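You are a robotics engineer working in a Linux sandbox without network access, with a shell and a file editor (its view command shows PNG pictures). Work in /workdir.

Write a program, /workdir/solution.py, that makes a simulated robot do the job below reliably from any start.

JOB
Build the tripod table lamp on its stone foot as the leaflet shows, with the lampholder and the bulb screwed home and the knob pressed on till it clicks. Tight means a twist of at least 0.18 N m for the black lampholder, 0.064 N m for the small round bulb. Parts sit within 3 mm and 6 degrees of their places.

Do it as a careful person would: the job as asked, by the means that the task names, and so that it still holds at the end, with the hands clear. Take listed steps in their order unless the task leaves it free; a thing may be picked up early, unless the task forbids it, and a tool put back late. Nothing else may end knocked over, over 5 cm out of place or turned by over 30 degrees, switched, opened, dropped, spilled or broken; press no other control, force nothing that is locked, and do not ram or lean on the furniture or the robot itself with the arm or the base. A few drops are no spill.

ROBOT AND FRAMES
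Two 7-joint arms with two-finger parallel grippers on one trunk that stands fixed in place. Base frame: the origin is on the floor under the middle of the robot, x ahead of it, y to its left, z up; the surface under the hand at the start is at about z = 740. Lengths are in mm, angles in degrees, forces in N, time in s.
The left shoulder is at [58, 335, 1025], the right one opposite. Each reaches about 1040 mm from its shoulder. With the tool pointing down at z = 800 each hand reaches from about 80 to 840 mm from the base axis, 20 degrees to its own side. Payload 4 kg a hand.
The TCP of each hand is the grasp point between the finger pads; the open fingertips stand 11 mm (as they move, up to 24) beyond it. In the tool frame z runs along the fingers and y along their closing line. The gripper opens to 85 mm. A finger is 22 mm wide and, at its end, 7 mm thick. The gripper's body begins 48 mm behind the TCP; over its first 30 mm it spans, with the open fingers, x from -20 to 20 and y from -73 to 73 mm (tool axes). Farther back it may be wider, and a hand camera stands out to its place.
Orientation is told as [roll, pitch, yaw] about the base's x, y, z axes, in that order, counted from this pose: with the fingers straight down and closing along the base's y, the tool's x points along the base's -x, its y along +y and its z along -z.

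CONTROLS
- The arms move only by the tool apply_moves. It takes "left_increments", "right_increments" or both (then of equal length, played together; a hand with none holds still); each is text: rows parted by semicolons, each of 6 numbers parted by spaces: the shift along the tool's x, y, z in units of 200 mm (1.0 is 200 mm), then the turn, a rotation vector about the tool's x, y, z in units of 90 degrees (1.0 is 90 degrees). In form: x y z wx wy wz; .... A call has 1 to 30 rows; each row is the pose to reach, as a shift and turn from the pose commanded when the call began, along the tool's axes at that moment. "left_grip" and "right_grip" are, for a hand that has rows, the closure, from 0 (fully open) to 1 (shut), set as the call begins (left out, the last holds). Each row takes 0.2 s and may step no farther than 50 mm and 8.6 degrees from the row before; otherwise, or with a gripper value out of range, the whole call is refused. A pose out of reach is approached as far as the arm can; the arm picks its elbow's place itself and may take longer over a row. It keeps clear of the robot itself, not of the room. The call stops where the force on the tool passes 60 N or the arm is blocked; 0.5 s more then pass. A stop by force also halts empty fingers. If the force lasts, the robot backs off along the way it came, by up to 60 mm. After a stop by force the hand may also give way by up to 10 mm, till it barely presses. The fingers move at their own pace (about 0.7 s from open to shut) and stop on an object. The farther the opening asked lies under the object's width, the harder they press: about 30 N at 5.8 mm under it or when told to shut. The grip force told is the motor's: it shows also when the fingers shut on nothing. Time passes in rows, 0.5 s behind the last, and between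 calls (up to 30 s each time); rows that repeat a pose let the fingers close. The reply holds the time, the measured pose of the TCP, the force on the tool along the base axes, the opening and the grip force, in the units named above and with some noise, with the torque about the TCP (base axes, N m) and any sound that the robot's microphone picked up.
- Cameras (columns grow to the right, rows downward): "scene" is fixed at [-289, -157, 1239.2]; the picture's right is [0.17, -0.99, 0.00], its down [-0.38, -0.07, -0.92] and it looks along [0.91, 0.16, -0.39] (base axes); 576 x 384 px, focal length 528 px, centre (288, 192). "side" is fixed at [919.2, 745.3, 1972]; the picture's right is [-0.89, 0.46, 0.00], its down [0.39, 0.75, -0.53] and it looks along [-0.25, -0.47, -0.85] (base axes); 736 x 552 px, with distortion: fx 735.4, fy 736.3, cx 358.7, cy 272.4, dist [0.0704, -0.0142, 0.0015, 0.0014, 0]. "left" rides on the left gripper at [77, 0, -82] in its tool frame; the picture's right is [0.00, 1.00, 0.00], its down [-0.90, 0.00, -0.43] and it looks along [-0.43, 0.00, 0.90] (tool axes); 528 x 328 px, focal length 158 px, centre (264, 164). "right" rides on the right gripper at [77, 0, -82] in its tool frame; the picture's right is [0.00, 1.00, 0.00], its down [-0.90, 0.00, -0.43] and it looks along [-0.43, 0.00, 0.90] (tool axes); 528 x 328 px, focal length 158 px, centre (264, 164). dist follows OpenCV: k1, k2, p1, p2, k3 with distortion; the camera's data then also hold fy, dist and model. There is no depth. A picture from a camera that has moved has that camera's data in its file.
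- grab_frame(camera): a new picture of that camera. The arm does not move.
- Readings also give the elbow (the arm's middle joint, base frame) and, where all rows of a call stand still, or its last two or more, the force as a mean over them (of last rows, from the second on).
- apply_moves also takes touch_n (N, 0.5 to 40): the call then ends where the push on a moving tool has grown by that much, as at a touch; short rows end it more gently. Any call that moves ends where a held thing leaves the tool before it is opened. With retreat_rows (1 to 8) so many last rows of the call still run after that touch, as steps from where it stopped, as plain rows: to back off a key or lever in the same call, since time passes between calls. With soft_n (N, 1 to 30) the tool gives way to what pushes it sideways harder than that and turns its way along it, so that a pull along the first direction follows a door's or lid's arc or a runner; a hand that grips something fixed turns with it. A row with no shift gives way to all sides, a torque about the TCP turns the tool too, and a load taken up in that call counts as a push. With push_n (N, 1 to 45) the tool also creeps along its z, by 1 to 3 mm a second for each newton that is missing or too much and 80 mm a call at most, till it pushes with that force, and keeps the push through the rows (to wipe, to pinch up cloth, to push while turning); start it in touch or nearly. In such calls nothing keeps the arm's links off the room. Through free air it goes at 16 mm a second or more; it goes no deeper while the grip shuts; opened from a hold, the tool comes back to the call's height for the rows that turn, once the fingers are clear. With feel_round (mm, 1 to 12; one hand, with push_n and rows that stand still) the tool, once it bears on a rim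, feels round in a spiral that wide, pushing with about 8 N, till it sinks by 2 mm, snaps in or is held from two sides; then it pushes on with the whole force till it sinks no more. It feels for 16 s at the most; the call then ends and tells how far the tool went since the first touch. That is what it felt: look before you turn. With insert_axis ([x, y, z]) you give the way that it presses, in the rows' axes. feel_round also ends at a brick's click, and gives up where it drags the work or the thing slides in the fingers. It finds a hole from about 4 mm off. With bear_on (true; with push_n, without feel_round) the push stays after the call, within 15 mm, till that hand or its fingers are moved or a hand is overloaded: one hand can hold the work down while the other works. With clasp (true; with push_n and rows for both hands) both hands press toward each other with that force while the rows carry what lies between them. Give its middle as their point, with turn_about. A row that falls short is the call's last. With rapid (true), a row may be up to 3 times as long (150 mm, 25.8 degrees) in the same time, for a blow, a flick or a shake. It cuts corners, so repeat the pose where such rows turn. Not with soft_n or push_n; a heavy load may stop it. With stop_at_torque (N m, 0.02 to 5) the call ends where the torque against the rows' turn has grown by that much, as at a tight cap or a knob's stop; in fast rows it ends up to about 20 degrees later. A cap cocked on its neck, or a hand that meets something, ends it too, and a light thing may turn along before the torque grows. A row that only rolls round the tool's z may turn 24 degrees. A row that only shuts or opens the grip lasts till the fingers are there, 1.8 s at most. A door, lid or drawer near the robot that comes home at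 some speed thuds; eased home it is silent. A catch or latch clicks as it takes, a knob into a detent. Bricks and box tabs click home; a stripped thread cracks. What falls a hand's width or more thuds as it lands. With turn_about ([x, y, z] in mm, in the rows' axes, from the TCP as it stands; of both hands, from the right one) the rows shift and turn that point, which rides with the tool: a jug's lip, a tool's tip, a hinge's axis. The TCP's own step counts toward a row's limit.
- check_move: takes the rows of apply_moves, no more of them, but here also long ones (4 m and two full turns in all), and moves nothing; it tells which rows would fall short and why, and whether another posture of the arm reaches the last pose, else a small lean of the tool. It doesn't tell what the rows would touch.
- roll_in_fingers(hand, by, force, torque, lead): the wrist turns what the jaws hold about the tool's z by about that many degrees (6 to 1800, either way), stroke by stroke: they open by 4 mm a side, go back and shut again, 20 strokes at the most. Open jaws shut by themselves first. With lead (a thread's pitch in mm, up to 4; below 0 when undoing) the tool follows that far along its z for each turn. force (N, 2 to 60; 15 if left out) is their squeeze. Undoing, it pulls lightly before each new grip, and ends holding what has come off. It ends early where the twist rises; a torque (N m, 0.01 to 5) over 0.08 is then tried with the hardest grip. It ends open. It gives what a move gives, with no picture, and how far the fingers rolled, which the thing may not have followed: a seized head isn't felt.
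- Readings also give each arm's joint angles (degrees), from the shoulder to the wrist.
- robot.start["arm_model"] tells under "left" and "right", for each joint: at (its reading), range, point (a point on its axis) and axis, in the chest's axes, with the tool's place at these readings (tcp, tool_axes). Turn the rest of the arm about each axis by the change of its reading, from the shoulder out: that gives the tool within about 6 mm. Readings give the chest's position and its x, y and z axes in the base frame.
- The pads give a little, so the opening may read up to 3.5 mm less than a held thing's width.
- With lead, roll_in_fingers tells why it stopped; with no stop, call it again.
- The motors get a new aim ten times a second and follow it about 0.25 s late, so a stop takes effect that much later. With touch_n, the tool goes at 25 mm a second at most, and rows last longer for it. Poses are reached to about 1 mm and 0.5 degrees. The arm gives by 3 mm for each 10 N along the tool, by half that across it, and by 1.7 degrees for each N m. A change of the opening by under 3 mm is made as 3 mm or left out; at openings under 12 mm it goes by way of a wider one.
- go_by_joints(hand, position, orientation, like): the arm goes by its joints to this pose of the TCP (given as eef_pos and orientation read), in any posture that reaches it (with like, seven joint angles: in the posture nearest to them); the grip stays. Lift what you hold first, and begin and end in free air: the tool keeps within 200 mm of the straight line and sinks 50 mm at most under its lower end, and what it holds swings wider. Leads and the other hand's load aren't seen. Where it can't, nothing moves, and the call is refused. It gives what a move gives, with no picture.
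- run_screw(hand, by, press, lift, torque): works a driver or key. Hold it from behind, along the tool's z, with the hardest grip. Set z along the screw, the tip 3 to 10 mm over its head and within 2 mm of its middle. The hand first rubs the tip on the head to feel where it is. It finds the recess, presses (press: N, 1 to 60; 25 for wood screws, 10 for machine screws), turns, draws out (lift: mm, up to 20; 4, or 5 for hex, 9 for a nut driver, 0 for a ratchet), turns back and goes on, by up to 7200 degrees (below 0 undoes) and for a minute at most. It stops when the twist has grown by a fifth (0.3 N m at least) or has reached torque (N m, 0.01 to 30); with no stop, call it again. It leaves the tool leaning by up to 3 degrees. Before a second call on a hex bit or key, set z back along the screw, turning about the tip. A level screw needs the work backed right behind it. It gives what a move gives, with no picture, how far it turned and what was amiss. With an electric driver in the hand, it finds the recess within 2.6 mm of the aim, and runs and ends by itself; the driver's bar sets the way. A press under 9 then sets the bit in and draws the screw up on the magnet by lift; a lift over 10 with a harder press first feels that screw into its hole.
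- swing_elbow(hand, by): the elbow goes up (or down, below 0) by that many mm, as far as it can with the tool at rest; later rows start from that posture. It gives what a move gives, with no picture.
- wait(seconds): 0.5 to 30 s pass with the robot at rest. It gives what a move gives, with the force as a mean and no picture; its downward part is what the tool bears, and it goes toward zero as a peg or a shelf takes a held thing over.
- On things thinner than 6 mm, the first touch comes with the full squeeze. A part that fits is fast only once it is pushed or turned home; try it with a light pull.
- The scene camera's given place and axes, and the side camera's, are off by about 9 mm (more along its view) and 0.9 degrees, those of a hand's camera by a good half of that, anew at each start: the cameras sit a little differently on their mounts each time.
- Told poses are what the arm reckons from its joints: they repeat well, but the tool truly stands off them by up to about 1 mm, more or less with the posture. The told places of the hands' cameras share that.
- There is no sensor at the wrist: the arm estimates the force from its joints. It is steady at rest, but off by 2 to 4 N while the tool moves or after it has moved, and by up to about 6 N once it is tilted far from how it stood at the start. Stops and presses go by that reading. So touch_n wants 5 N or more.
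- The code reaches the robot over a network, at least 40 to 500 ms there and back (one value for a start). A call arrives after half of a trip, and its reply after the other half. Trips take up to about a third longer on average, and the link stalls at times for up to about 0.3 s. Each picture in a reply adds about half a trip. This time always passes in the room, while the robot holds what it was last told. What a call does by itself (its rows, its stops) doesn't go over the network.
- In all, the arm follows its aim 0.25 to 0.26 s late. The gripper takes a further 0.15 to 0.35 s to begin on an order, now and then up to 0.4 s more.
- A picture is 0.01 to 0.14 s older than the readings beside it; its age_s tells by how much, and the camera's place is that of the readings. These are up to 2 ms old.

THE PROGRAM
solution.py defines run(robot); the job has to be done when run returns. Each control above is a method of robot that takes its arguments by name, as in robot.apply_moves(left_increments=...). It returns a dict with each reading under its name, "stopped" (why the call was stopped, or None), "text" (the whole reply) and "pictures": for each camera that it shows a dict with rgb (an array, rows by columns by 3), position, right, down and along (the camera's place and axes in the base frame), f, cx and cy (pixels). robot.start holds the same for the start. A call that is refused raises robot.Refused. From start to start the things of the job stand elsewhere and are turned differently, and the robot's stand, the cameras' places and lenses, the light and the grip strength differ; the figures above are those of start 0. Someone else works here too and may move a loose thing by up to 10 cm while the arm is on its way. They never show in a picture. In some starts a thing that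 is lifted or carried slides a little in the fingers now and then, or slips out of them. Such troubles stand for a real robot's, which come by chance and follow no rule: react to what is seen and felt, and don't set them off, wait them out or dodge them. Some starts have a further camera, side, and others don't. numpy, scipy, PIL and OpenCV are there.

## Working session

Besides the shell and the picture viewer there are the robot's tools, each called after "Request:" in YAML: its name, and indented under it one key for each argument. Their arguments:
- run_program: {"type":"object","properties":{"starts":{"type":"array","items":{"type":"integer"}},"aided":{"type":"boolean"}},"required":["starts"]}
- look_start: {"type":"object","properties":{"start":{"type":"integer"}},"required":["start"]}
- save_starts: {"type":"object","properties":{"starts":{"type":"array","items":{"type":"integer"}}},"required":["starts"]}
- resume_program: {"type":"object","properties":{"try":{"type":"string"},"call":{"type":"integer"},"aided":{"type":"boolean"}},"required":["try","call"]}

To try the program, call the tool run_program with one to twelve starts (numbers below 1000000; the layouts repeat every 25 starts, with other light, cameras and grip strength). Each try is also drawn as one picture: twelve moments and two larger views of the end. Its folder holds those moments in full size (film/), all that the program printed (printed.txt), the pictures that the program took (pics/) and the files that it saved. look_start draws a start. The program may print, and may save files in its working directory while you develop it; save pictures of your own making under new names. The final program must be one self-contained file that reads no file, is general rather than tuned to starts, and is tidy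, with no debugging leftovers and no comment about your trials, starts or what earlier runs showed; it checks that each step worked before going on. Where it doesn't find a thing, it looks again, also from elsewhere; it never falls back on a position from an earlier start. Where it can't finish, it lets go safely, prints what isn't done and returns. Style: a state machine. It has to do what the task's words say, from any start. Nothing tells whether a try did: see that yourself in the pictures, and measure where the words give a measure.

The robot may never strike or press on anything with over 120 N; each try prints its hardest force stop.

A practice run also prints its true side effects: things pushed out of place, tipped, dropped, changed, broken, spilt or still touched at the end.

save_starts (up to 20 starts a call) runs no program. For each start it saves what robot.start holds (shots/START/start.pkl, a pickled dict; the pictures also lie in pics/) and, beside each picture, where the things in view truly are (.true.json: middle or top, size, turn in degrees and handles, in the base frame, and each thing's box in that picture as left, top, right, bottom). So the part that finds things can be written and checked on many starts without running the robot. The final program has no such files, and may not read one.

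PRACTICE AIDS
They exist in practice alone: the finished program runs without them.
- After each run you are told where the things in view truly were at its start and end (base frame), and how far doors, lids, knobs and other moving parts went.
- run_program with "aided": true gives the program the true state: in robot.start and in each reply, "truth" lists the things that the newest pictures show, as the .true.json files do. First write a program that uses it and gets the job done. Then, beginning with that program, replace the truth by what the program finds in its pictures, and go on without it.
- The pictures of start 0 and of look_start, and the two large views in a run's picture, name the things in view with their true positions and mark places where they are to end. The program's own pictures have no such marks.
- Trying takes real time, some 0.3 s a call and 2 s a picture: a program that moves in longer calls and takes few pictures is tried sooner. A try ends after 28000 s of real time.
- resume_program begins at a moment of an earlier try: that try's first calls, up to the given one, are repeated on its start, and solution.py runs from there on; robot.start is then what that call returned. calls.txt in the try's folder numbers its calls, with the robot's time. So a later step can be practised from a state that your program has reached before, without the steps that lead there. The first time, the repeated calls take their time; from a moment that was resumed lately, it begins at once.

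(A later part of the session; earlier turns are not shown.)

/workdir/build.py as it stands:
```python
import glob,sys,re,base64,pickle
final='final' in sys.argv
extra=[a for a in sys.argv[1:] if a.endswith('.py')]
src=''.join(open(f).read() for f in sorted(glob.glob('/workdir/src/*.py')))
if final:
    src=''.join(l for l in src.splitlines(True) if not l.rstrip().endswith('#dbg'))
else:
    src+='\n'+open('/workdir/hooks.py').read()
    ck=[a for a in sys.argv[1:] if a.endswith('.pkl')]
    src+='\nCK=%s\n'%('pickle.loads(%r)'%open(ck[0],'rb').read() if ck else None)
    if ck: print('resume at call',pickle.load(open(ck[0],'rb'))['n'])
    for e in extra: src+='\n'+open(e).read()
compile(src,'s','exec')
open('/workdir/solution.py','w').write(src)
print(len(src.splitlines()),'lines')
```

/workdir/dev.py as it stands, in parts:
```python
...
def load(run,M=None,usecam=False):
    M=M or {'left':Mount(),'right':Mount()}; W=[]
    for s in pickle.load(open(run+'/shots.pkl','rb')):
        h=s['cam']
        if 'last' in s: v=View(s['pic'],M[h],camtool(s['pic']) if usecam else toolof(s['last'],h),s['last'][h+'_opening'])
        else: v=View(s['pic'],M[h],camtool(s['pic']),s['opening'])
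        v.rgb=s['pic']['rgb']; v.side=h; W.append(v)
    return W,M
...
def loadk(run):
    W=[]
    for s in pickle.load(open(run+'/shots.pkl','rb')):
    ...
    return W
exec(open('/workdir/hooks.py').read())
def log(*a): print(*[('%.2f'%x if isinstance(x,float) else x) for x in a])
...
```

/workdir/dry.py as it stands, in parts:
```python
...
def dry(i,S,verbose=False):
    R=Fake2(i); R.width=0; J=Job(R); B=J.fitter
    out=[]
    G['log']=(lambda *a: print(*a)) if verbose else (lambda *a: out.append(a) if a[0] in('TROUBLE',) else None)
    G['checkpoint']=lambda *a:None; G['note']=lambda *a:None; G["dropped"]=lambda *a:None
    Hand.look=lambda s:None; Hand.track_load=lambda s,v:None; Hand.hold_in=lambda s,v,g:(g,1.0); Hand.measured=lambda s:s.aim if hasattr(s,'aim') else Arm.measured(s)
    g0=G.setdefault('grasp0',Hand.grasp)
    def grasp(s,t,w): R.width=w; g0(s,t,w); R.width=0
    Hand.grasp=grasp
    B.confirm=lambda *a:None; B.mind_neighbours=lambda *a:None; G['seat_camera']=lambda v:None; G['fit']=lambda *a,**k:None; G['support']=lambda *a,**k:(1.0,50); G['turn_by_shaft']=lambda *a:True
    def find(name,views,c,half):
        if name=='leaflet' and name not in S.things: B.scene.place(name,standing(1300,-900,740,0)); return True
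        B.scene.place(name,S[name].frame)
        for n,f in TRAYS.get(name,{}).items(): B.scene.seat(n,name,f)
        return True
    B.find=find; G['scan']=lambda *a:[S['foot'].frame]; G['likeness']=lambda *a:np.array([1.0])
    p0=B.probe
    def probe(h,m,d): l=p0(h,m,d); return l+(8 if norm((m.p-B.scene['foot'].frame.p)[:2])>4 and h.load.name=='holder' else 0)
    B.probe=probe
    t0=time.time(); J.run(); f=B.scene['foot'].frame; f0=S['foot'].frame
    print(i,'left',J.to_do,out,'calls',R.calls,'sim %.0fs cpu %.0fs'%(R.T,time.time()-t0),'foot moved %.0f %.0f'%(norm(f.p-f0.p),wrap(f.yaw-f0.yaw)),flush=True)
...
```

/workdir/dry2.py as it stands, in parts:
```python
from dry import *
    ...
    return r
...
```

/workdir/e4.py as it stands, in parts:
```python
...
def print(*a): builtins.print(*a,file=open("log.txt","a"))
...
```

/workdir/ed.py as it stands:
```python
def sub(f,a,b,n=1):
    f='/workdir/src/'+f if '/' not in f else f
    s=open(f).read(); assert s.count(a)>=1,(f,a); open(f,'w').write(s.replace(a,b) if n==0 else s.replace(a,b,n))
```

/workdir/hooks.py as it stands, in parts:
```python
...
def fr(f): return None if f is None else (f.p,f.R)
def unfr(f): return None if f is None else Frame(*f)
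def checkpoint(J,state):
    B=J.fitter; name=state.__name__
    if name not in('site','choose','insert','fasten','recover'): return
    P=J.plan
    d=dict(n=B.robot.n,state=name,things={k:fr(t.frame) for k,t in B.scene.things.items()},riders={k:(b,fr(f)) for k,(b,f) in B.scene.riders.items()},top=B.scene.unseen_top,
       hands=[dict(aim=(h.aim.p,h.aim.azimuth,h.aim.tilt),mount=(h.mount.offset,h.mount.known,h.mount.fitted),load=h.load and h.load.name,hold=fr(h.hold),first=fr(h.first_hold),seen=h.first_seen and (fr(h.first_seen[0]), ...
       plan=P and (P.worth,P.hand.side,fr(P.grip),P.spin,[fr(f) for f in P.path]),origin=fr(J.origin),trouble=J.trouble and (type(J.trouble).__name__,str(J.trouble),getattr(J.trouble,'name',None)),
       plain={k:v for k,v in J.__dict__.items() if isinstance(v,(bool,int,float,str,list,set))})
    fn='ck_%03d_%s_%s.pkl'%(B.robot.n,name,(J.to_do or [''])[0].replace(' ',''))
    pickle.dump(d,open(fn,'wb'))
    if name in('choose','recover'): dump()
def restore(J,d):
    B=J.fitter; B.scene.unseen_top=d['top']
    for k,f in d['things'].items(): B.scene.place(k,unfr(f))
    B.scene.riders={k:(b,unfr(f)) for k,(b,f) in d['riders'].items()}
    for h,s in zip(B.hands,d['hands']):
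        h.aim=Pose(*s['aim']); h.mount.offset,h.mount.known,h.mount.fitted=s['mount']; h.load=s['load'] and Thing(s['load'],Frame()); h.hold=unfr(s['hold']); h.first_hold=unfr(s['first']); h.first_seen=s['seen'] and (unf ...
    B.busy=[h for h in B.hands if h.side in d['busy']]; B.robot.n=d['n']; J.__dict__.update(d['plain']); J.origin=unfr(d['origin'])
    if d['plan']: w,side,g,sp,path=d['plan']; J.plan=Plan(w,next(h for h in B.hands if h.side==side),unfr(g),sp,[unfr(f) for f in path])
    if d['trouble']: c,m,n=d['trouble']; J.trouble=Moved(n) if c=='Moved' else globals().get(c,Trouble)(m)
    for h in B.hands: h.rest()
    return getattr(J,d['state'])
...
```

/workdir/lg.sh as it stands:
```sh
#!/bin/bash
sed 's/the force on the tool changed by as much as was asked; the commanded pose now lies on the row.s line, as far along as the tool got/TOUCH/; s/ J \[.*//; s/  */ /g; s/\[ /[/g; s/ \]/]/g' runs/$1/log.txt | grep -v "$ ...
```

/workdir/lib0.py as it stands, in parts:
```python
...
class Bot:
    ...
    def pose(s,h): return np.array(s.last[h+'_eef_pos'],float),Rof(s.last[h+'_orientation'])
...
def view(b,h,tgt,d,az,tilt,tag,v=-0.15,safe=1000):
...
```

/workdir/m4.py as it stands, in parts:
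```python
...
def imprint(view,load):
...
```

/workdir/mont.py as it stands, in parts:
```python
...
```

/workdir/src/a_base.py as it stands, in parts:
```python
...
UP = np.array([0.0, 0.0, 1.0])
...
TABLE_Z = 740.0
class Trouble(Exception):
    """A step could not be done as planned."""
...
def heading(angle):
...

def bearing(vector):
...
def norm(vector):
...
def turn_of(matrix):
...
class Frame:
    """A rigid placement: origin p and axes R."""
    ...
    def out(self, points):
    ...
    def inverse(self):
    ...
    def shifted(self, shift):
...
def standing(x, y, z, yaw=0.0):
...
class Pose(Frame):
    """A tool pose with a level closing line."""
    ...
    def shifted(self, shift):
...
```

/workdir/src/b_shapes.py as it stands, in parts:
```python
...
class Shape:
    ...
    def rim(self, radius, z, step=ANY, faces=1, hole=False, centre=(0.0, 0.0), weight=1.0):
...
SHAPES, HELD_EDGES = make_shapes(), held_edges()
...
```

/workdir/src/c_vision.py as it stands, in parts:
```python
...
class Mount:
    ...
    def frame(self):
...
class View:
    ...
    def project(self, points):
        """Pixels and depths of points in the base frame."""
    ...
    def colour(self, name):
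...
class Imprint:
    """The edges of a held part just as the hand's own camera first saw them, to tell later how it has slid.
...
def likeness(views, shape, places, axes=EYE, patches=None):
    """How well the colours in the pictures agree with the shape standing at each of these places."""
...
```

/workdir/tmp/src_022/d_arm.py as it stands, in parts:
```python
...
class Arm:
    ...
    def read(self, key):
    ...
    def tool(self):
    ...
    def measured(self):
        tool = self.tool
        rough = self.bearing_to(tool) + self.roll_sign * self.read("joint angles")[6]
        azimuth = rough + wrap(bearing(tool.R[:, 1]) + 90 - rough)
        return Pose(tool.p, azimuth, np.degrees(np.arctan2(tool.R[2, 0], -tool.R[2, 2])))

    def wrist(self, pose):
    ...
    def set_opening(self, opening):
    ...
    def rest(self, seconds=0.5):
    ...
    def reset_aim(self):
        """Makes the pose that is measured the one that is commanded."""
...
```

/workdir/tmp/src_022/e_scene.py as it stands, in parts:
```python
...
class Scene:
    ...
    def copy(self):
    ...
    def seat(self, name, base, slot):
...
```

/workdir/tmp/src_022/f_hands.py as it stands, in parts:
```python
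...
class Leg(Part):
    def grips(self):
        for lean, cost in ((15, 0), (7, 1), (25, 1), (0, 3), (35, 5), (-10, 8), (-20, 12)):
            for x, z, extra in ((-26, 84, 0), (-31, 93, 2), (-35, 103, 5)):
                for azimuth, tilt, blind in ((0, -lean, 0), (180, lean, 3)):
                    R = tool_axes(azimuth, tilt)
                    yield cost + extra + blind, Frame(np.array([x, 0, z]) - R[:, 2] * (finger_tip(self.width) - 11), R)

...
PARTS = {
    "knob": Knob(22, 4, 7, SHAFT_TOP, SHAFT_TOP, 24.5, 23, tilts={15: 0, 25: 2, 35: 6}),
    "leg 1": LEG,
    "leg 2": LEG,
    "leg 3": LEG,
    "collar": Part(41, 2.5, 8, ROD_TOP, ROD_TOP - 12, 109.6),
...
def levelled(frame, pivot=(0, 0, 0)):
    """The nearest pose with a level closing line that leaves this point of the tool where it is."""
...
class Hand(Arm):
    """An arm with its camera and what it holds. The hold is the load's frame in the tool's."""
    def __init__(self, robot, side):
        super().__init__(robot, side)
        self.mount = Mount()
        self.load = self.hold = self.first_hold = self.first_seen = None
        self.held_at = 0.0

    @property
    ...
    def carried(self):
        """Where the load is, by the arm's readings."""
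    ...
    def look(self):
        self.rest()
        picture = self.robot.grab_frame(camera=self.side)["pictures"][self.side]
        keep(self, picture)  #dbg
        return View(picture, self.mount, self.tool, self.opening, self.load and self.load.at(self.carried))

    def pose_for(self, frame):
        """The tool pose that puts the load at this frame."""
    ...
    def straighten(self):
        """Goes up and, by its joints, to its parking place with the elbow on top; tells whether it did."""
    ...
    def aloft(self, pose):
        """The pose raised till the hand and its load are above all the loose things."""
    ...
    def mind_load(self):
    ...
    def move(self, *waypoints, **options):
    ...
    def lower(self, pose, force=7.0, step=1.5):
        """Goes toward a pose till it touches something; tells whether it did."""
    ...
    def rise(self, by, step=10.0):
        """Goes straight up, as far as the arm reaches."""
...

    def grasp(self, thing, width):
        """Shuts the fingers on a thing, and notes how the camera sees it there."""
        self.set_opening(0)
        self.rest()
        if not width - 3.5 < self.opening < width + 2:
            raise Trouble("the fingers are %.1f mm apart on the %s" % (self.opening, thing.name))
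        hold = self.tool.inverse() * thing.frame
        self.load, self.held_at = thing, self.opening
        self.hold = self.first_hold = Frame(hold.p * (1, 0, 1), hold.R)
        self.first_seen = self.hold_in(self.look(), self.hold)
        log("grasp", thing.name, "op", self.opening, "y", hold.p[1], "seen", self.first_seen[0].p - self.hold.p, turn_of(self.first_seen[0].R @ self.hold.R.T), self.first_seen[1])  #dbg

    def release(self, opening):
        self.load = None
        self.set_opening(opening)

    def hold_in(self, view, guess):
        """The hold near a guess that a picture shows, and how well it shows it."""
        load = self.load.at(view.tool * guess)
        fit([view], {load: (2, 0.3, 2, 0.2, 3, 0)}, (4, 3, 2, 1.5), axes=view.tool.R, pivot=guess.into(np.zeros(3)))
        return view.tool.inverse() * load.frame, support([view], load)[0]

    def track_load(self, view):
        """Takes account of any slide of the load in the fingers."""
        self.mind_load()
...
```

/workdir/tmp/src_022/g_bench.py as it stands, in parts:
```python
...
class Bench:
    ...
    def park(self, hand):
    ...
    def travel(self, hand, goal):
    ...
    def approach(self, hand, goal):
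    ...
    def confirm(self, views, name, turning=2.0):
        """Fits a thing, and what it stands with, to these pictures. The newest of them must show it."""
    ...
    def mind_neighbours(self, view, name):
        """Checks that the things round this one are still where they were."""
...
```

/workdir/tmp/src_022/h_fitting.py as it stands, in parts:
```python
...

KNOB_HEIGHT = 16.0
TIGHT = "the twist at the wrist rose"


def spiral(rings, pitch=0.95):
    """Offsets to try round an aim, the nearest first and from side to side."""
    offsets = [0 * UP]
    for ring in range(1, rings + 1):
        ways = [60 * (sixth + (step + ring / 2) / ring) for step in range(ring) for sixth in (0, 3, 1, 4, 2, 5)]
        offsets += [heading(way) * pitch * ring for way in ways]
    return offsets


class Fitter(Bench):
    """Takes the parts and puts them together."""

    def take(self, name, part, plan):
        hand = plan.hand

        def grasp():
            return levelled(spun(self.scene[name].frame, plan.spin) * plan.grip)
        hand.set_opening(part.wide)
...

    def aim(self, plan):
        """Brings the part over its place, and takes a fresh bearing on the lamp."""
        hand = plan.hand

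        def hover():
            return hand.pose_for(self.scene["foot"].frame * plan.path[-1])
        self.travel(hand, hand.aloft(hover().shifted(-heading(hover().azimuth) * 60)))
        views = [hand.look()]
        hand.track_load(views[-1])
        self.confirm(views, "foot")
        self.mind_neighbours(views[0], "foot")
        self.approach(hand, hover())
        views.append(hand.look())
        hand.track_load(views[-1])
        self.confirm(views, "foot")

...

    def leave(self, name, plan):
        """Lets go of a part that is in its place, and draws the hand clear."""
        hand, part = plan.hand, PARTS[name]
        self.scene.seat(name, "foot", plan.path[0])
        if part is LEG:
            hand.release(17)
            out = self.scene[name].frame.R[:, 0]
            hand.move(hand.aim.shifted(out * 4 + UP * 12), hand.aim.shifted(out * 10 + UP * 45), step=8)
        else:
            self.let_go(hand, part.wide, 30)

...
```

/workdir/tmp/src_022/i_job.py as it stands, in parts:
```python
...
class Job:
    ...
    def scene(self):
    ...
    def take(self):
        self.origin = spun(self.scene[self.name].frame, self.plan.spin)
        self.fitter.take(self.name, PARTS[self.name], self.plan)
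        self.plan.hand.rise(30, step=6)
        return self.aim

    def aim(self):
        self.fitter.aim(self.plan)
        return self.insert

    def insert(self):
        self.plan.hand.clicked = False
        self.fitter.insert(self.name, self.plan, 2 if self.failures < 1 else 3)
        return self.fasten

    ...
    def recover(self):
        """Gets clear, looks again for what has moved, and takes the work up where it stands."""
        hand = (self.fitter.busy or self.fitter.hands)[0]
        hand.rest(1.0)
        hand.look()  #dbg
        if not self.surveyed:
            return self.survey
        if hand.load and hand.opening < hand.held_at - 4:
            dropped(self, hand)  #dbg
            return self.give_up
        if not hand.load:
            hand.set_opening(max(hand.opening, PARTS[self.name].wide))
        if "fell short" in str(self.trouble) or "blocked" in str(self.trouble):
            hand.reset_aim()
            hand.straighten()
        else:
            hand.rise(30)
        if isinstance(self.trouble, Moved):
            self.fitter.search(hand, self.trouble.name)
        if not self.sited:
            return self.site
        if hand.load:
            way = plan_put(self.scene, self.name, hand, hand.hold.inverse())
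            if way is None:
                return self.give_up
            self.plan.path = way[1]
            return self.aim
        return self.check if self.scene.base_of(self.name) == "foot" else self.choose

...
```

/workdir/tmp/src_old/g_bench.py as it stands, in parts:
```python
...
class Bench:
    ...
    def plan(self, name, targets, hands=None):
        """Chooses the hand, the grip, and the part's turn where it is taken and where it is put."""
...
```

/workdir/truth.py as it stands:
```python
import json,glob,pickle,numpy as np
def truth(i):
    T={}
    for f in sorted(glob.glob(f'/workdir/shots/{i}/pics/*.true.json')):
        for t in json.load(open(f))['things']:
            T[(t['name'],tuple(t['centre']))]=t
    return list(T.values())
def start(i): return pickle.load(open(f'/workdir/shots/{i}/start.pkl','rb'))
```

```bash
cd /workdir && cat > e30.py <<'EOF'
from ed import sub
# ---- arm
sub('d_arm.py','''        return Pose(tool.p, azimuth, np.degrees(np.arctan2(tool.R[2, 0], -tool.R[2, 2])))
''','''        pose = Pose(tool.p, azimuth, np.degrees(np.arctan2(tool.R[2, 0], -tool.R[2, 2])))
        pose.R = tool.R
        return pose

    def trim(self, point=(0, 0, 0)):
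        """In free air: takes up what lies between the commanded pose and the measured one, at this point of the tool."""
        if norm(turn_of(self.tool.R @ self.aim.R.T)) > 0.7:
            self.aim = self.measured()
        else:
            self.aim = copy.copy(self.aim)
            self.aim.p = self.aim.p + self.tool.out(point) - self.aim.out(point)
''')
# ---- grips
sub('f_hands.py','''(0, -lean, 0), (180, lean, 3)):''','''(0, -lean, 0), (180, lean, 14 if 0 < lean < 20 else 3)):''')
sub('f_hands.py','''        self.load = self.hold = self.first_hold = self.first_seen = None
        self.held_at = 0.0
''','''        self.load = self.hold = self.imprint = None
        self.held_at, self.slid = 0.0, False
''')
sub('f_hands.py','''        self.rest()
        picture = self.robot''','''        self.rest()
        self.mind_load()
        self.trim()
        picture = self.robot''')
s=open('src/f_hands.py').read()
s=s[:s.index('    def grasp(self, thing, width):')]+'''    def grasp(self, thing, width):
        self.set_opening(0)
        self.rest()
        if not width - 3.5 < self.opening < width + 2:
            raise Trouble("the fingers are %.1f mm apart on the %s" % (self.opening, thing.name))
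        hold = self.tool.inverse() * thing.frame
        self.load, self.hold, self.imprint = thing, Frame(hold.p * (1, 0, 1), hold.R), None
        self.held_at, self.slid = self.opening, False
        log("grasp", thing.name, "op", self.opening, "y", hold.p[1])  #dbg

    def release(self, opening):
        self.load = None
        self.set_opening(opening)

    def track(self, view, touch=None):
        """Takes account of any slide of the load in the fingers; tells how far that has moved its underside."""
        self.imprint = self.imprint or Imprint(view, view.loads[0])
        slide, margin = self.imprint.slide(view, self.hold, touch)
        before = self.hold
        if margin > (2.5 if self.slid else 6):
            self.hold, self.slid = slide * self.hold, True
        log("track", self.load.name, slide.p[::2], "turn %.1f" % turn_of(slide.R)[1], "under", view.tool.R @ ((slide * before).p - before.p), "margin %.1f" % margin, "SLID" if before is not self.hold else "")  #dbg
        return norm(self.hold.p - before.p)
'''
open('src/f_hands.py','w').write(s)

s=open('src/h_fitting.py').read()
a=s.index('def spiral('); b=s.index('class Fitter')
s=s[:a]+'''def spiral(way, stretch, pitch=0.95):
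    """Offsets to try round an aim, the likeliest first, where the doubt is so many times greater along this bearing."""
    points = np.array([((i + j % 2 / 2) * pitch, j * 0.866 * pitch, 0) for i in range(-9, 10) for j in range(-5, 6)])
    order = np.argsort(np.hypot(points[:, 0] / stretch, points[:, 1]), kind="stable")
    return list(standing(0, 0, 0, way).out(points[order]))


'''+s[b:]
a=s.index('    def aim(self, plan):'); b=s.index('    def leave(self')
s=s[:a]+'''    def aim(self, name, plan):
        """Brings the part over its place, and takes a fresh bearing on the lamp and on the part."""
        hand = plan.hand

        def hover():
            return hand.pose_for(self.scene["foot"].frame * plan.path[-1])
        self.travel(hand, hand.aloft(hover().shifted(-heading(hover().azimuth) * (120 if PARTS[name].width > 50 else 60))))
        views = [hand.look()]
        self.confirm(views, "foot")
        self.mind_neighbours(views[0], "foot")
        for _ in range(3):
            self.approach(hand, hover())
            views.append(hand.look())
            if hand.track(views[-1]) < 1.2:
                break
        self.confirm(views, "foot")
        hand.move(*[hand.pose_for(self.scene["foot"].frame * frame) for frame in plan.path[:0:-1]], touch_n=10)

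    def probe(self, hand, mouth, depth):
        """Comes down on the mouth, free of the arm's own small errors, and goes on till it touches; gives the level then."""
        force, pace = (5.5, 0.6) if hand.load.kind == "leg" else (7.0, 1.0)
        for above, step in ((10, 3.0), (6, 2.0), (3, 1.5)):
            if hand.lower(hand.pose_for(mouth.shifted(UP * above)), step=step):
                return hand.level
            hand.trim(hand.hold.p)
        for down, step in ((min(depth, 7), pace), (depth - 9, 3.0), (depth, 1.5)):
            goal = hand.pose_for(mouth.shifted(-UP * down))
            if goal.p[2] < hand.aim.p[2] - 0.5 and hand.lower(goal, force if step < 1 else 7.0, step):
                break
        return hand.level

    def insert(self, hand, mouth, gap):
        """Feels the load into a place that lies this gap below its mouth, trying round the aim where it meets a rim."""
        nominal = mouth.p[2] - TABLE_Z
        offsets, rims = [], []
        for _ in range(PROBES):
            if not offsets:
                offsets, rims = spiral(hand.aim.azimuth, 2.2 if hand.slid else 1.01), [nominal] * 2
                if gap < 6:
                    rims = [self.probe(hand, mouth.shifted(heading(hand.aim.azimuth + 90) * 4.5), 6)] * 2
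                    log("rim", rims[0])  #dbg
                    hand.rise(8, step=3)
            log("offset", offsets[0][:2])  #dbg
            level = self.probe(hand, mouth.shifted(offsets.pop(0)), gap + 5)
            log("try", hand.load.name, "level %.1f" % level, "off", (hand.carried.p - mouth.p)[:2], "F", hand.force)  #dbg
            if level < np.median(rims[-3:]) - gap + min(6, 0.45 * gap):
                return
            on_rim = -4 < level - nominal < 10
            touch = (hand.tool, mouth.p[2] - 0.5) if on_rim else None
            rims += [level] * on_rim
            hand.rise(max(4.0, nominal + 12 - level), step=4)
            if hand.track(hand.look(), touch) > 1.2:
                offsets = []
        raise Trouble("the %s does not go in" % hand.load.name)

'''+s[b:]
open('src/h_fitting.py','w').write(s)
sub('h_fitting.py','''KNOB_HEIGHT = 16.0
''','''KNOB_HEIGHT = 16.0
PROBES = 26
''')
sub('h_fitting.py','''        self.scene.seat(name, "foot", plan.path[0])
        hand.load, tight = None, False
''','''        self.scene.seat(name, "foot", plan.path[0])
        if hand.slid:
            hand.release(part.wide)
            hand.move(levelled(self.scene[name].frame.shifted(UP * (part.rest - part.seat)) * plan.grip), step=2, turn_step=2)
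        hand.load, tight = None, False
''')
sub('i_job.py','''        self.plan.hand.rise(30, step=6)
''','''        self.plan.hand.rise(30, step=6)
        self.plan.hand.track(self.plan.hand.look())
''')
sub('i_job.py','self.fitter.aim(self.plan)','self.fitter.aim(self.name, self.plan)')
sub('i_job.py','''        self.plan.hand.clicked = False
        self.fitter.insert(self.name, self.plan, 2 if self.failures < 1 else 3)
''','''        part, hand = PARTS[self.name], self.plan.hand
        hand.clicked = False
        mouth = (self.scene["foot"].frame * self.plan.path[0]).shifted(UP * (part.mouth - part.seat))
        self.fitter.insert(hand, mouth, part.mouth - part.rest)
''')
# hooks
sub('/workdir/hooks.py',"first=fr(h.first_hold),seen=h.first_seen and (fr(h.first_seen[0]),)+tuple(h.first_seen[1:]),","slid=h.slid,imprint=h.load and h.imprint and {k:v for k,v in h.imprint.__dict__.items() if k!='shape'},")
sub('/workdir/hooks.py',"h.first_hold=unfr(s['first']); h.first_seen=s['seen'] and (unfr(s['seen'][0]),)+tuple(s['seen'][1:]); h.held_at=s['held_at']","""h.slid=s.get('slid',False); h.held_at=s['held_at']
        if s.get('imprint'): h.imprint=Imprint.__new__(Imprint); h.imprint.__dict__.update(s['imprint']); h.imprint.shape=h.load.shape""")
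EOF
python3 e30.py && python3 build.py && cat dev.py | head -30; cat h5.py | head -40
```

```text
2039 lines
import pickle,glob,time,sys,os,json
src=''.join(open(f).read() for f in sorted(glob.glob('/workdir/src/*.py')))
exec(compile(src,'all','exec'))
from mont import mont
from truth import truth,start
np.set_printoptions(precision=2,suppress=True,linewidth=160)
def toolof(r,h): return Frame(r[h+'_eef_pos'],Rotation.from_euler('xyz',r[h+'_orientation'],degrees=True).as_matrix()@np.diag([-1.,1,-1]))
def camtool(p):
    u,_,vt=np.linalg.svd(np.array([p['right'],p['down'],p['along']]).T)
    return Frame(p['position'],u@vt)*CAMERA_MOUNT.inverse()
def load(run,M=None,usecam=False):
    M=M or {'left':Mount(),'right':Mount()}; W=[]
    for s in pickle.load(open(run+'/shots.pkl','rb')):
        h=s['cam']
        if 'last' in s: v=View(s['pic'],M[h],camtool(s['pic']) if usecam else toolof(s['last'],h),s['last'][h+'_opening'])
        else: v=View(s['pic'],M[h],camtool(s['pic']),s['opening'])
        v.rgb=s['pic']['rgb']; v.side=h; W.append(v)
    return W,M
def overlay(v,things,sc=3,box=None,others=(),around=None,half=70):
    im=cv2.resize(np.clip(v.image,0,255).astype(np.uint8),None,fx=sc,fy=sc,interpolation=cv2.INTER_CUBIC)
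    for t in things:
        P,n,s,g,_,_=v.edges(t,1.5,others)
        for u,a,b in zip((v.project(P)[0]+.5)*sc-.5,s,g):
            cv2.circle(im,(int(round(u[0])),int(round(u[1]))),1,(0,255,0) if abs(a)<1 and b>6 else (255,0,255),-1)
    if around is not None:
        u=np.clip(v.project(np.array(around,float))[0],half,v.size-half).astype(int); box=(u[0]-half,u[1]-half,u[0]+half,u[1]+half)
    if box: im=im[box[1]*sc:box[3]*sc,box[0]*sc:box[2]*sc]
    return im
def cal0():
    offs,things=pickle.load(open('/workdir/tmp/cal0.pkl','rb'))
from mock import *
def full_scene(i):
    T=truth(i); S=Scene(); S.unseen_top=740
    for t in T:
        k=next((k for k in('foot','rack','board','collar','cup','tube','shade','leaflet') if k in t['name']),None)
        if k=='leaflet': continue
        if k: S.place(k,standing(*t['centre'][:2],740,t['yaw']-(90 if k in('foot','shade') else 0)))
    if 'rack' not in S.things or 'board' not in S.things: return None
    for tray,slots in TRAYS.items():
        for n,f in slots.items(): S.seat(n,tray,f)
    return S
if __name__=='__main__':
  for i in eval(sys.argv[1]):
    S=full_scene(i)
    if S is None: continue
    R=Fake(i); H=[Hand(R,'left'),Hand(R,'right')]; t0=time.time()
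    min(H,key=lambda h:norm(h.shoulder-S['foot'].frame.p)).mount.fitted=True
    site=choose_site(S,H); t1=time.time()
    if site is None: print(i,'NONE'); continue
    S.place('foot',site); out=[]
    for n in PARTS:
        p=plan_part(S,n,H); p.hand.mount.fitted=True; S.seat(n,'foot',p.path[0]); g=levelled(p.grip); out.append('%s:%s%d%s(%.0f)'%(n[:4],p.hand.side[0],g.tilt,'i' if abs(wrap(g.azimuth))>90 else '',p.worth))
    print(i,'%.0fs'%(t1-t0),' '.join(out))
```

```bash
cd /workdir && cat > e31.py <<'EOF'
from ed import sub
sub('i_job.py','''        hand.look()  #dbg
''','')
sub('i_job.py','''            hand.reset_aim()
            hand.straighten()
        else:
            hand.rise(30)
''','''            hand.reset_aim()
            hand.rise(30)
            self.fitter.park(hand)
        else:
            hand.rise(30)
''')
sub('/workdir/dry.py',"Hand.track_load=lambda s,v:None; Hand.hold_in=lambda s,v,g:(g,1.0);","Hand.track=lambda s,v,t=None:0; Hand.trim=lambda s,p=0:None;")
EOF
python3 e31.py && python3 build.py && python3 dry2.py "[3,9]"
```

```text
2039 lines
The lamp is built.
3 left [] [] calls 344 sim 661s cpu 19s foot moved 0 0
The lamp is built.
9 left [] [] calls 323 sim 592s cpu 5s foot moved 0 0
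```

Request:
run_program:
  starts: [103,117,108,112]

```text
start 103: the program ran to its end; ended at 255 s after 119 calls; force stops 0; side effects: tl leg0 is still touched; picture: runs/024_start103/film.png
truly, at the start (base frame, mm): stone lamp foot middle [451.0, 387.0, 825.0], turned -169.0 degrees; oak lamp leg middle [388.0, 536.0, 804.0], turned -72.0 degrees; oak lamp leg middle [428.0, 549.0, 804.0], turned -72.0 degrees; oak lamp leg middle [468.0, 562.0, 804.0], turned -72.0 degrees; brass leg collar middle [287.0, 366.0, 748.0], turned 141.0 degrees; walnut bead middle [255.0, 262.0, 766.0], turned -98.0 degrees; brass neck sleeve middle [246.0, 203.0, 766.0], turned -98.0 degrees; brass lamp cup middle [251.0, 568.0, 746.0], turned -142.0 degrees; cream cover sleeve middle [319.0, 253.0, 774.0], turned -98.0 degrees; opal diffuser tube middle [492.0, 667.0, 786.0], turned -20.0 degrees; navy lampshade middle [481.0, 200.0, 787.0], turned -102.0 degrees; black lampholder middle [310.0, 193.0, 775.0], turned -98.0 degrees; small round bulb middle [301.0, 134.0, 779.0], turned -98.0 degrees; black dimmer knob middle [238.0, 144.0, 766.0], turned -98.0 degrees; leg rack middle [429.0, 546.0, 751.0], turned -72.0 degrees; lamp fittings board middle [278.0, 198.0, 753.0], turned -98.0 degrees
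truly, at the end (base frame, mm): stone lamp foot middle [451.0, 387.0, 825.0], turned -169.0 degrees; oak lamp leg middle [475.0, 410.0, 819.0], turned 42.0 degrees; oak lamp leg middle [428.0, 549.0, 804.0], turned -73.0 degrees; oak lamp leg middle [468.0, 561.0, 804.0], turned -73.0 degrees; brass leg collar middle [287.0, 366.0, 748.0], turned 141.0 degrees; walnut bead middle [255.0, 262.0, 766.0], turned -98.0 degrees; brass neck sleeve middle [246.0, 203.0, 766.0], turned -98.0 degrees; brass lamp cup middle [251.0, 568.0, 746.0], turned -142.0 degrees; cream cover sleeve middle [319.0, 253.0, 774.0], turned -98.0 degrees; opal diffuser tube middle [492.0, 667.0, 786.0], turned -20.0 degrees; navy lampshade middle [481.0, 200.0, 787.0], turned -102.0 degrees; black lampholder middle [310.0, 193.0, 775.0], turned -98.0 degrees; small round bulb middle [301.0, 134.0, 779.0], turned -98.0 degrees; black dimmer knob middle [441.0, 433.0, 771.0], turned 11.0 degrees; leg rack middle [429.0, 546.0, 751.0], turned -73.0 degrees; lamp leaflet middle [708.0, 356.0, 873.0], turned -94.0 degrees

start 117: the program ran to its end; ended at 401 s after 182 calls; force stops 0; side effects: tl leg0 is still touched; picture: runs/024_start117/film.png
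truly, at the start (base frame, mm): stone lamp foot middle [665.0, -24.0, 825.0], turned 165.0 degrees; oak lamp leg middle [739.0, 196.0, 804.0], turned -145.0 degrees; oak lamp leg middle [763.0, 162.0, 804.0], turned -145.0 degrees; oak lamp leg middle [788.0, 128.0, 804.0], turned -145.0 degrees; brass leg collar middle [689.0, 280.0, 748.0], turned 134.0 degrees; walnut bead middle [471.0, 110.0, 766.0], turned -139.0 degrees; brass neck sleeve middle [425.0, 71.0, 766.0], turned -139.0 degrees; brass lamp cup middle [964.0, 153.0, 746.0], turned 141.0 degrees; cream cover sleeve middle [512.0, 62.0, 774.0], turned -139.0 degrees; opal diffuser tube middle [573.0, 210.0, 786.0], turned -98.0 degrees; navy lampshade middle [565.0, -234.0, 787.0], turned 4.0 degrees; black lampholder middle [467.0, 22.0, 775.0], turned -139.0 degrees; small round bulb middle [421.0, -17.0, 779.0], turned -139.0 degrees; black dimmer knob middle [380.0, 32.0, 766.0], turned -139.0 degrees; lamp fittings board middle [446.0, 47.0, 753.0], turned -139.0 degrees
truly, at the end (base frame, mm): stone lamp foot middle [589.0, -21.0, 825.0], turned -170.0 degrees; oak lamp leg middle [561.0, -10.0, 818.0], turned 160.0 degrees; oak lamp leg middle [763.0, 162.0, 804.0], turned -145.0 degrees; oak lamp leg middle [787.0, 127.0, 804.0], turned -145.0 degrees; brass leg collar middle [689.0, 280.0, 748.0], turned 134.0 degrees; walnut bead middle [471.0, 110.0, 766.0], turned -139.0 degrees; brass neck sleeve middle [425.0, 71.0, 766.0], turned -139.0 degrees; brass lamp cup middle [964.0, 153.0, 746.0], turned 141.0 degrees; cream cover sleeve middle [512.0, 62.0, 774.0], turned -139.0 degrees; opal diffuser tube middle [573.0, 210.0, 786.0], turned -98.0 degrees; navy lampshade middle [565.0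, -234.0, 787.0], turned 4.0 degrees; black lampholder middle [467.0, 22.0, 775.0], turned -139.0 degrees; small round bulb middle [421.0, -17.0, 779.0], turned -139.0 degrees; black dimmer knob middle [581.0, 25.0, 771.0], turned 99.0 degrees; lamp fittings board middle [446.0, 47.0, 753.0], turned -139.0 degrees; leg rack middle [761.0, 160.0, 751.0], turned -145.0 degrees

start 108: the program ran to its end; ended at 1118 s after 527 calls; force stops 0; side effects: tl bulb is still touched; picture: runs/024_start108/film.png
truly, at the start (base frame, mm): stone lamp foot middle [690.0, -93.0, 825.0], turned 76.0 degrees; oak lamp leg middle [635.0, 177.0, 804.0], turned -132.0 degrees; oak lamp leg middle [666.0, 149.0, 804.0], turned -132.0 degrees; oak lamp leg middle [697.0, 121.0, 804.0], turned -132.0 degrees; brass leg collar middle [548.0, 33.0, 748.0], turned -33.0 degrees; walnut bead middle [456.0, 9.0, 766.0], turned -145.0 degrees; brass neck sleeve middle [407.0, -25.0, 766.0], turned -145.0 degrees; brass lamp cup middle [720.0, 247.0, 746.0], turned 27.0 degrees; cream cover sleeve middle [493.0, -43.0, 774.0], turned -145.0 degrees; opal diffuser tube middle [856.0, 37.0, 786.0], turned 34.0 degrees; navy lampshade middle [585.0, -298.0, 787.0], turned -176.0 degrees; black lampholder middle [444.0, -78.0, 775.0], turned -145.0 degrees; small round bulb middle [395.0, -112.0, 779.0], turned -145.0 degrees; black dimmer knob middle [358.0, -60.0, 766.0], turned -145.0 degrees; leg rack middle [664.0, 147.0, 751.0], turned -132.0 degrees; lamp fittings board middle [425.0, -52.0, 753.0], turned -145.0 degrees
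truly, at the end (base frame, mm): stone lamp foot middle [604.0, -132.0, 825.0], turned 96.0 degrees; oak lamp leg middle [622.0, -156.0, 805.0], turned -54.0 degrees; oak lamp leg middle [616.0, -104.0, 805.0], turned 66.0 degrees; oak lamp leg middle [574.0, -134.0, 805.0], turned -174.0 degrees; brass leg collar middle [603.0, -132.0, 857.0], turned 0.0 degrees; walnut bead middle [604.0, -131.0, 873.0], turned -57.0 degrees; brass neck sleeve middle [603.0, -132.0, 889.0], turned -80.0 degrees; brass lamp cup middle [603.0, -132.0, 904.0], turned -79.0 degrees; cream cover sleeve middle [604.0, -131.0, 916.0], turned -84.0 degrees; opal diffuser tube middle [856.0, 37.0, 786.0], turned 34.0 degrees; navy lampshade middle [585.0, -298.0, 787.0], turned -176.0 degrees; black lampholder middle [604.0, -132.0, 917.0], turned 56.0 degrees; small round bulb middle [604.0, -132.0, 967.0], turned -160.0 degrees; black dimmer knob middle [651.0, -127.0, 771.0], turned -144.0 degrees; lamp fittings board middle [425.0, -52.0, 753.0], turned -145.0 degrees; leg rack middle [663.0, 146.0, 751.0], turned -132.0 degrees

start 112: the program ran to its end; ended at 349 s after 63 calls; force stops 0; side effects: none; picture: runs/024_start112/film.png
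truly, at the start (base frame, mm): stone lamp foot middle [691.0, -73.0, 825.0], turned -56.0 degrees; oak lamp leg middle [688.0, 189.0, 804.0], turned -142.0 degrees; oak lamp leg middle [714.0, 156.0, 804.0], turned -142.0 degrees; oak lamp leg middle [740.0, 123.0, 804.0], turned -142.0 degrees; brass leg collar middle [790.0, 6.0, 748.0], turned -17.0 degrees; walnut bead middle [412.0, -54.0, 766.0], turned -138.0 degrees; brass neck sleeve middle [368.0, -95.0, 766.0], turned -138.0 degrees; brass lamp cup middle [601.0, 76.0, 746.0], turned 85.0 degrees; cream cover sleeve middle [455.0, -102.0, 774.0], turned -138.0 degrees; opal diffuser tube middle [818.0, 222.0, 786.0], turned 9.0 degrees; navy lampshade middle [538.0, -239.0, 787.0], turned 137.0 degrees; black lampholder middle [411.0, -142.0, 775.0], turned -138.0 degrees; small round bulb middle [366.0, -182.0, 779.0], turned -138.0 degrees; black dimmer knob middle [323.0, -135.0, 766.0], turned -138.0 degrees; lamp fittings board middle [389.0, -118.0, 753.0], turned -138.0 degrees; leg rack middle [712.0, 154.0, 751.0], turned -142.0 degrees
truly, at the end (base frame, mm): stone lamp foot middle [691.0, -73.0, 825.0], turned -56.0 degrees; oak lamp leg middle [688.0, 189.0, 804.0], turned -142.0 degrees; oak lamp leg middle [714.0, 156.0, 804.0], turned -142.0 degrees; oak lamp leg middle [740.0, 123.0, 804.0], turned -142.0 degrees; brass leg collar middle [790.0, 6.0, 748.0], turned -17.0 degrees; walnut bead middle [412.0, -54.0, 766.0], turned -138.0 degrees; brass neck sleeve middle [368.0, -95.0, 766.0], turned -138.0 degrees; brass lamp cup middle [601.0, 76.0, 746.0], turned 85.0 degrees; cream cover sleeve middle [455.0, -102.0, 774.0], turned -138.0 degrees; opal diffuser tube middle [818.0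, 222.0, 786.0], turned 9.0 degrees; navy lampshade middle [538.0, -239.0, 787.0], turned 137.0 degrees; black lampholder middle [411.0, -142.0, 775.0], turned -138.0 degrees; small round bulb middle [366.0, -182.0, 779.0], turned -138.0 degrees; black dimmer knob middle [323.0, -135.0, 766.0], turned -138.0 degrees
Not done: knob, leg 1, leg 2, leg 3, collar, bead, sleeve, cup, holder, cover, bulb, tube, shade (there is no place to build the lamp).
```

```bash
cd /workdir && for s in 103 117 108; do echo "== $s"; ./lg.sh 024_start$s "find\|cal \|site\|mount\|overview\|shaft" 170 | tail -14; done; ./lg.sh 024_start112 | tail -60
```

```text
== 103
 File "solution.py", line 2035, in run
 try: J.run()
 ~~~~~^^
 File "solution.py", line 1848, in run
 state = state()
 File "solution.py", line 1908, in insert
 self.fitter.insert(hand, mouth, part.mouth - part.rest)
 ~~~~~~~~~~~~~~~~~~^^^^^^^^^^^^^^^^^^^^^^^^^^^^^^^^^^^^^
 File "solution.py", line 1763, in insert
 rims += [level] * on_rim
 ~~~~~~~~^~~~~~~~
TypeError: can't multiply sequence by non-int of type 'numpy.bool'

[183|22] END ['leg 1', 'leg 2', 'leg 3', 'collar', 'bead', 'sleeve', 'cup', 'holder', 'cover', 'bulb', 'tube', 'shade']
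== 117
 File "solution.py", line 2035, in run
 try: J.run()
 ~~~~~^^
 File "solution.py", line 1848, in run
 state = state()
 File "solution.py", line 1908, in insert
 self.fitter.insert(hand, mouth, part.mouth - part.rest)
 ~~~~~~~~~~~~~~~~~~^^^^^^^^^^^^^^^^^^^^^^^^^^^^^^^^^^^^^
 File "solution.py", line 1763, in insert
 rims += [level] * on_rim
 ~~~~~~~~^~~~~~~~
TypeError: can't multiply sequence by non-int of type 'numpy.bool'

[347|31] END ['leg 1', 'leg 2', 'leg 3', 'collar', 'bead', 'sleeve', 'cup', 'holder', 'cover', 'bulb', 'tube', 'shade']
== 108
 File "solution.py", line 2035, in run
 try: J.run()
 ~~~~~^^
 File "solution.py", line 1848, in run
 state = state()
 File "solution.py", line 1908, in insert
 self.fitter.insert(hand, mouth, part.mouth - part.rest)
 ~~~~~~~~~~~~~~~~~~^^^^^^^^^^^^^^^^^^^^^^^^^^^^^^^^^^^^^
 File "solution.py", line 1763, in insert
 rims += [level] * on_rim
 ~~~~~~~~^~~~~~~~
TypeError: can't multiply sequence by non-int of type 'numpy.bool'

[888|89] END ['bulb', 'tube', 'shade']
[13|1] overview [690.75 -78.18 740.] [0.76]
[26|4] find foot [693.06 -72.63 740.] -26.80 [1.89 0.73 0.58]
[32|4] find leaflet [788.94 -162.92 740.] 141.33 [1.75 1.2 1.06]
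[32|4] find shade [537.44 -241.12 740.] 47.15 [1.55 0.34 0.29]
[40|4] find board [391.01 -117.2 740.] -138.12 [1.56 0.47 0.47]
[44|4] find rack [711.35 151.59 740.] -140.87 [1.59 0.99 1.05]
[44|4] find tube [820.21 224.49 740.] 0.00 [1.58 1.01 0.72]
[44|4] find cup [602.73 76.08 740.] 0.00 [1.87 1.85 1.85]
[45|4] find collar [1046.03 -81.96 740.] 0.00 [0.55 1.25 0.46]
[76|8] cal foot [691.83 -72.8 740.] -26.19 0.95 427
[76|8] cal shade [537.13 -239.97 740.] 47.05 0.95 361
[76|8] cal board [388.79 -118.69 740.] -137.78 0.93 1275
[76|8] cal rack [712.15 154.19 740.] -141.68 0.93 491
[76|8] cal tube [818.85 222.95 740.] 0.00 0.86 307
[76|8] cal cup [601.82 75.93 740.] 0.00 0.91 372
[76|8] cal collar [1044.08 -80.38 740.] 0.00 0.65 54
[76|8] mount right [-0.03 2.33 2.54 -0.67 -0.15 -0.05 -0.65]
[82|9] confirm foot [-0.45 -0.08 0.] -0.05 0.99 92
[82|9] shaft [1.94 1.33 37.04]
[196|9] TROUBLE there is no place to build the lamp
[285|9] TROUBLE there is no place to build the lamp
[372|9] TROUBLE there is no place to build the lamp
[463|9] TROUBLE there is no place to build the lamp
[552|9] TROUBLE there is no place to build the lamp
[632|9] TROUBLE there is no place to build the lamp
[646|9] END ['knob', 'leg 1', 'leg 2', 'leg 3', 'collar', 'bead', 'sleeve', 'cup', 'holder', 'cover', 'bulb', 'tube', 'shade']
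```

```bash
cd /workdir && cat g5.py; cat l1.py | head -30; ./lg.sh 022_start112 | head -12; python3 g5.py runs/024_start112 "[1,2,3,7]" "(0,0,528,328)" 1.5
```

```text
from dev import *
W=loadk(sys.argv[1]); idx=eval(sys.argv[2]); 
box=eval(sys.argv[3]) if len(sys.argv)>3 else (164,110,364,310)
sc=float(sys.argv[4]) if len(sys.argv)>4 else 2.3
mont([W[i].rgb[box[1]:box[3],box[0]:box[2]] for i in idx],int(1900/((box[2]-box[0])*sc)),sc,labels=['%d %s'%(i,W[i].tag) for i in idx])
import sys,re
for r in sys.argv[1:]:
    print('####',r); last=None; line=''
    for l in open('runs/%s/log.txt'%r):
        m=re.match(r'\[\d+\|(\d+)\] (.*)',l)
        if not m: continue
        n,t=m.groups()
        if t.startswith('====='): print(line); line=t[6:]+' #'+n+':'; last=None
        elif t.startswith('true t'):
            v=[float(x) for x in re.search(r'\[(.*)\]',t).group(1).split()]; tl=re.search(r'tilt (\d+)',t).group(1)
            s='%.0f,%.0f,%.0f/%s'%(*v,tl); line+=' '+s.replace('-0,','0,').replace('-0/','0/')
        elif t.startswith(('TROUBLE','DROP','{','true none','neighbour','no plan','None')): line+=' <<'+t[:150]+'>>'
    print(line)
[10|1] overview [690.75 -70.18 740.] [0.77]
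[22|4] find foot [692.66 -72.26 740.] -26.65 [1.91 0.52 0.57]
[27|4] find leaflet [787.61 -162.79 740.] 141.24 [1.71 1.16 1.09]
[28|4] find shade [537.47 -240.98 740.] 46.84 [1.55 0.36 0.29]
[40|4] find board [390.64 -116.92 740.] -138.13 [1.57 0.45 0.45]
[50|4] find rack [708.42 148.65 740.] -144.02 [1.54 0.9 0.96]
[50|4] find tube [819.69 224.78 740.] 0.00 [1.61 0.38 0.55]
[51|4] find cup [601.19 76.52 740.] 0.00 [1.82 1.83 1.84]
[51|4] find collar [1036.38 -82.97 740.] 0.00 [1.14 0.49 0.41]
[69|7] find collar [790.36 6.41 740.] 0.00 [1.47 0.4 0.67]
[105|11] cal foot [691.58 -72.79 740.] -26.22 0.97 427
[105|11] cal shade [537.1 -240.04 740.] 47.07 0.94 358
```

View /workdir/tmp/m.png

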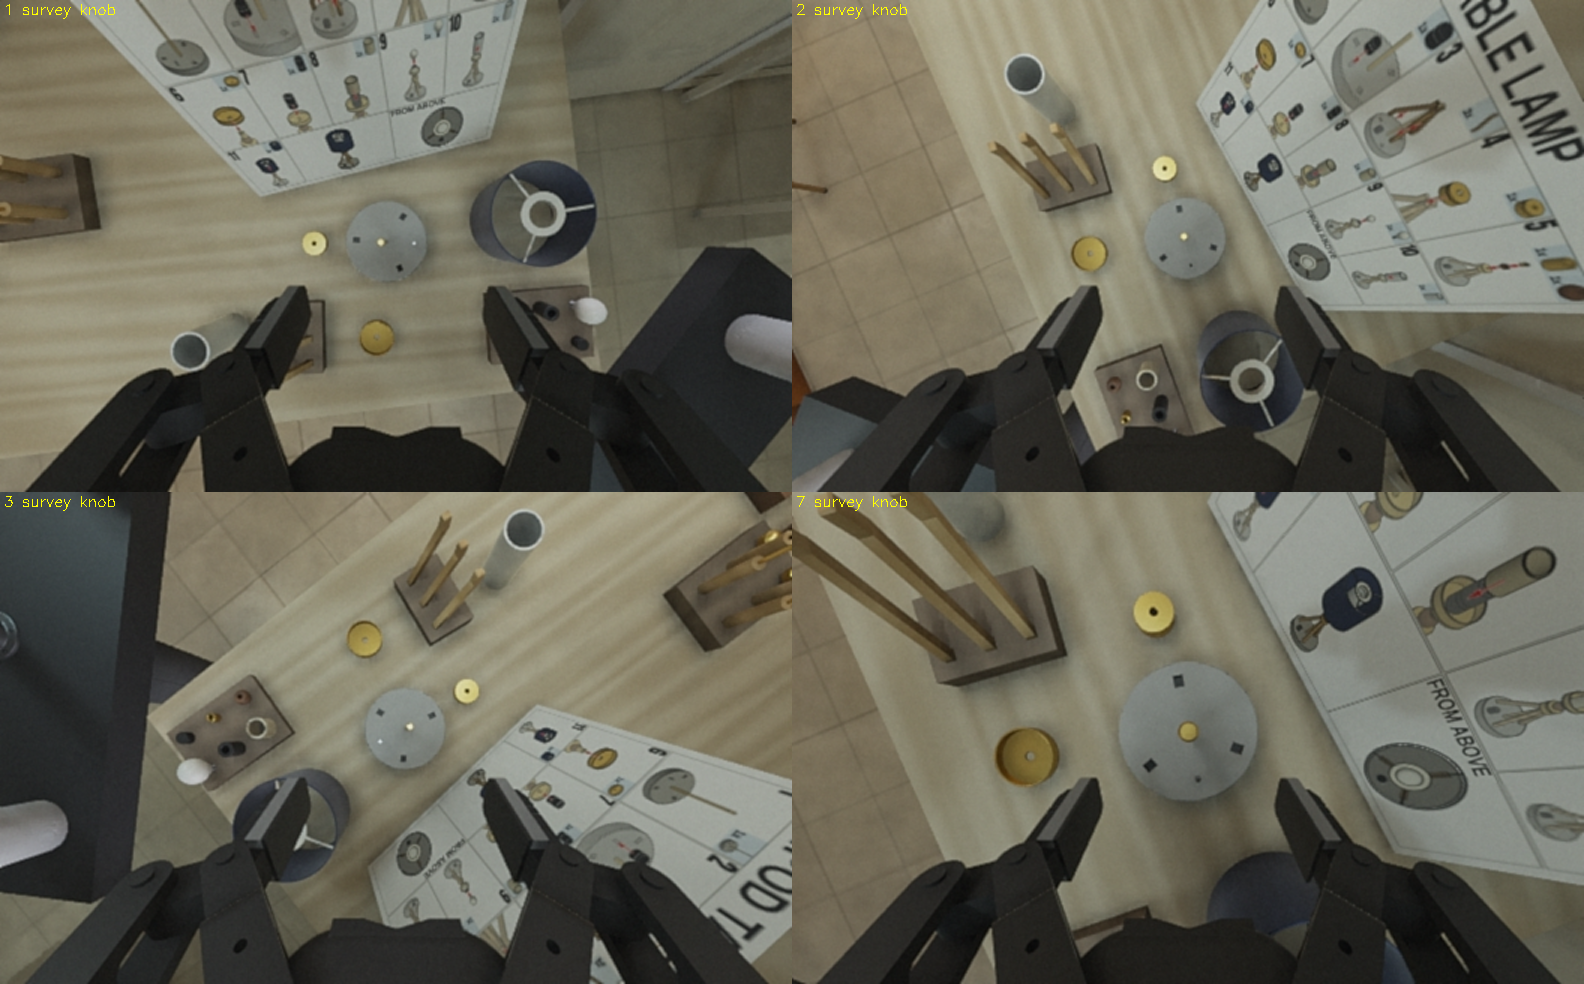

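```bash
cd /workdir && sed -i 's/rims += \[level\] \* on_rim/rims += [level] if on_rim else []/' src/h_fitting.py && grep -n "def loadk" -A16 dev.py && cat > n1.py <<'EOF'
from dev import *
W=loadk('runs/024_start112'); V=W[1:4]
for v in V:
    for P in ([790+10,6,756],[790-10,6,756],[601+22,76,745]):
        u=np.round(v.project(np.array(P,float))[0]).astype(int); print(v.rgb[u[1],u[0]],v.tones[u[1],u[0]],v.colour('brass')[u[1],u[0]])
print(likeness(V,SHAPES['collar'],np.array([[790,6,740.],[792,8,740],[1046,-82,740]])))
EOF
python3 n1.py
```

```text
38:def loadk(run):
39-    W=[]
40-    for s in pickle.load(open(run+'/shots.pkl','rb')):
41-        h=s['cam']; m=Mount(); m.offset=s['mount']; m.known=s['known']
42-        v=View(s['pic'],m,toolof(s['last'],h),s['last'][h+'_opening']); v.rgb=s['pic']['rgb']; v.side=h; v.tag=s['tag']; v.last=s['last']; W.append(v)
43-    return W
44-exec(open('/workdir/hooks.py').read())
45-def log(*a): print(*[('%.2f'%x if isinstance(x,float) else x) for x in a])
46-def keep(*a): pass
47-def residuals(pairs,others,reach=1.5,label=''):
48-    """pairs: (view, thing). Per edge primitive: offset outward (horizontal) and up, in mm."""
49-    sh=pairs[0][1].shape
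50-    for k,e in enumerate(sh.edges):
51-        A=[];b=[];w=[];P=[]
52-        for v,t in pairs:
53-            s1=copy.copy(sh); s1.edges=[e]; t1=Thing(t.name,t.frame,s1)
54-            pts,n,shift,g,_,_=v.edges(t1,reach,[o for o in others if o.name!=t.name]+[t])
[202 196 137] [ 0.42 -0.01  0.17] 0.5344694137573243
[210 207 159] [ 0.51 -0.02  0.06] 1.0
[143 125  63] [-0.07  0.09  0.52] 1.0
[141 132  75] [-0.09  0.02  0.33] 1.0
[230 225 177] [ 0.41 -0.02  0.05] 0.3681247711181641
[167 151  78] [-0.06  0.06  0.48] 1.0
[207 198 127] [0.31 0.   0.25] 0.7024453481038413
[214 209 150] [ 0.4  -0.02  0.13] 0.267249870300293
[179 162  89] [0.08 0.05 0.42] 1.0
[0.24 0.15 0.4 ]
```

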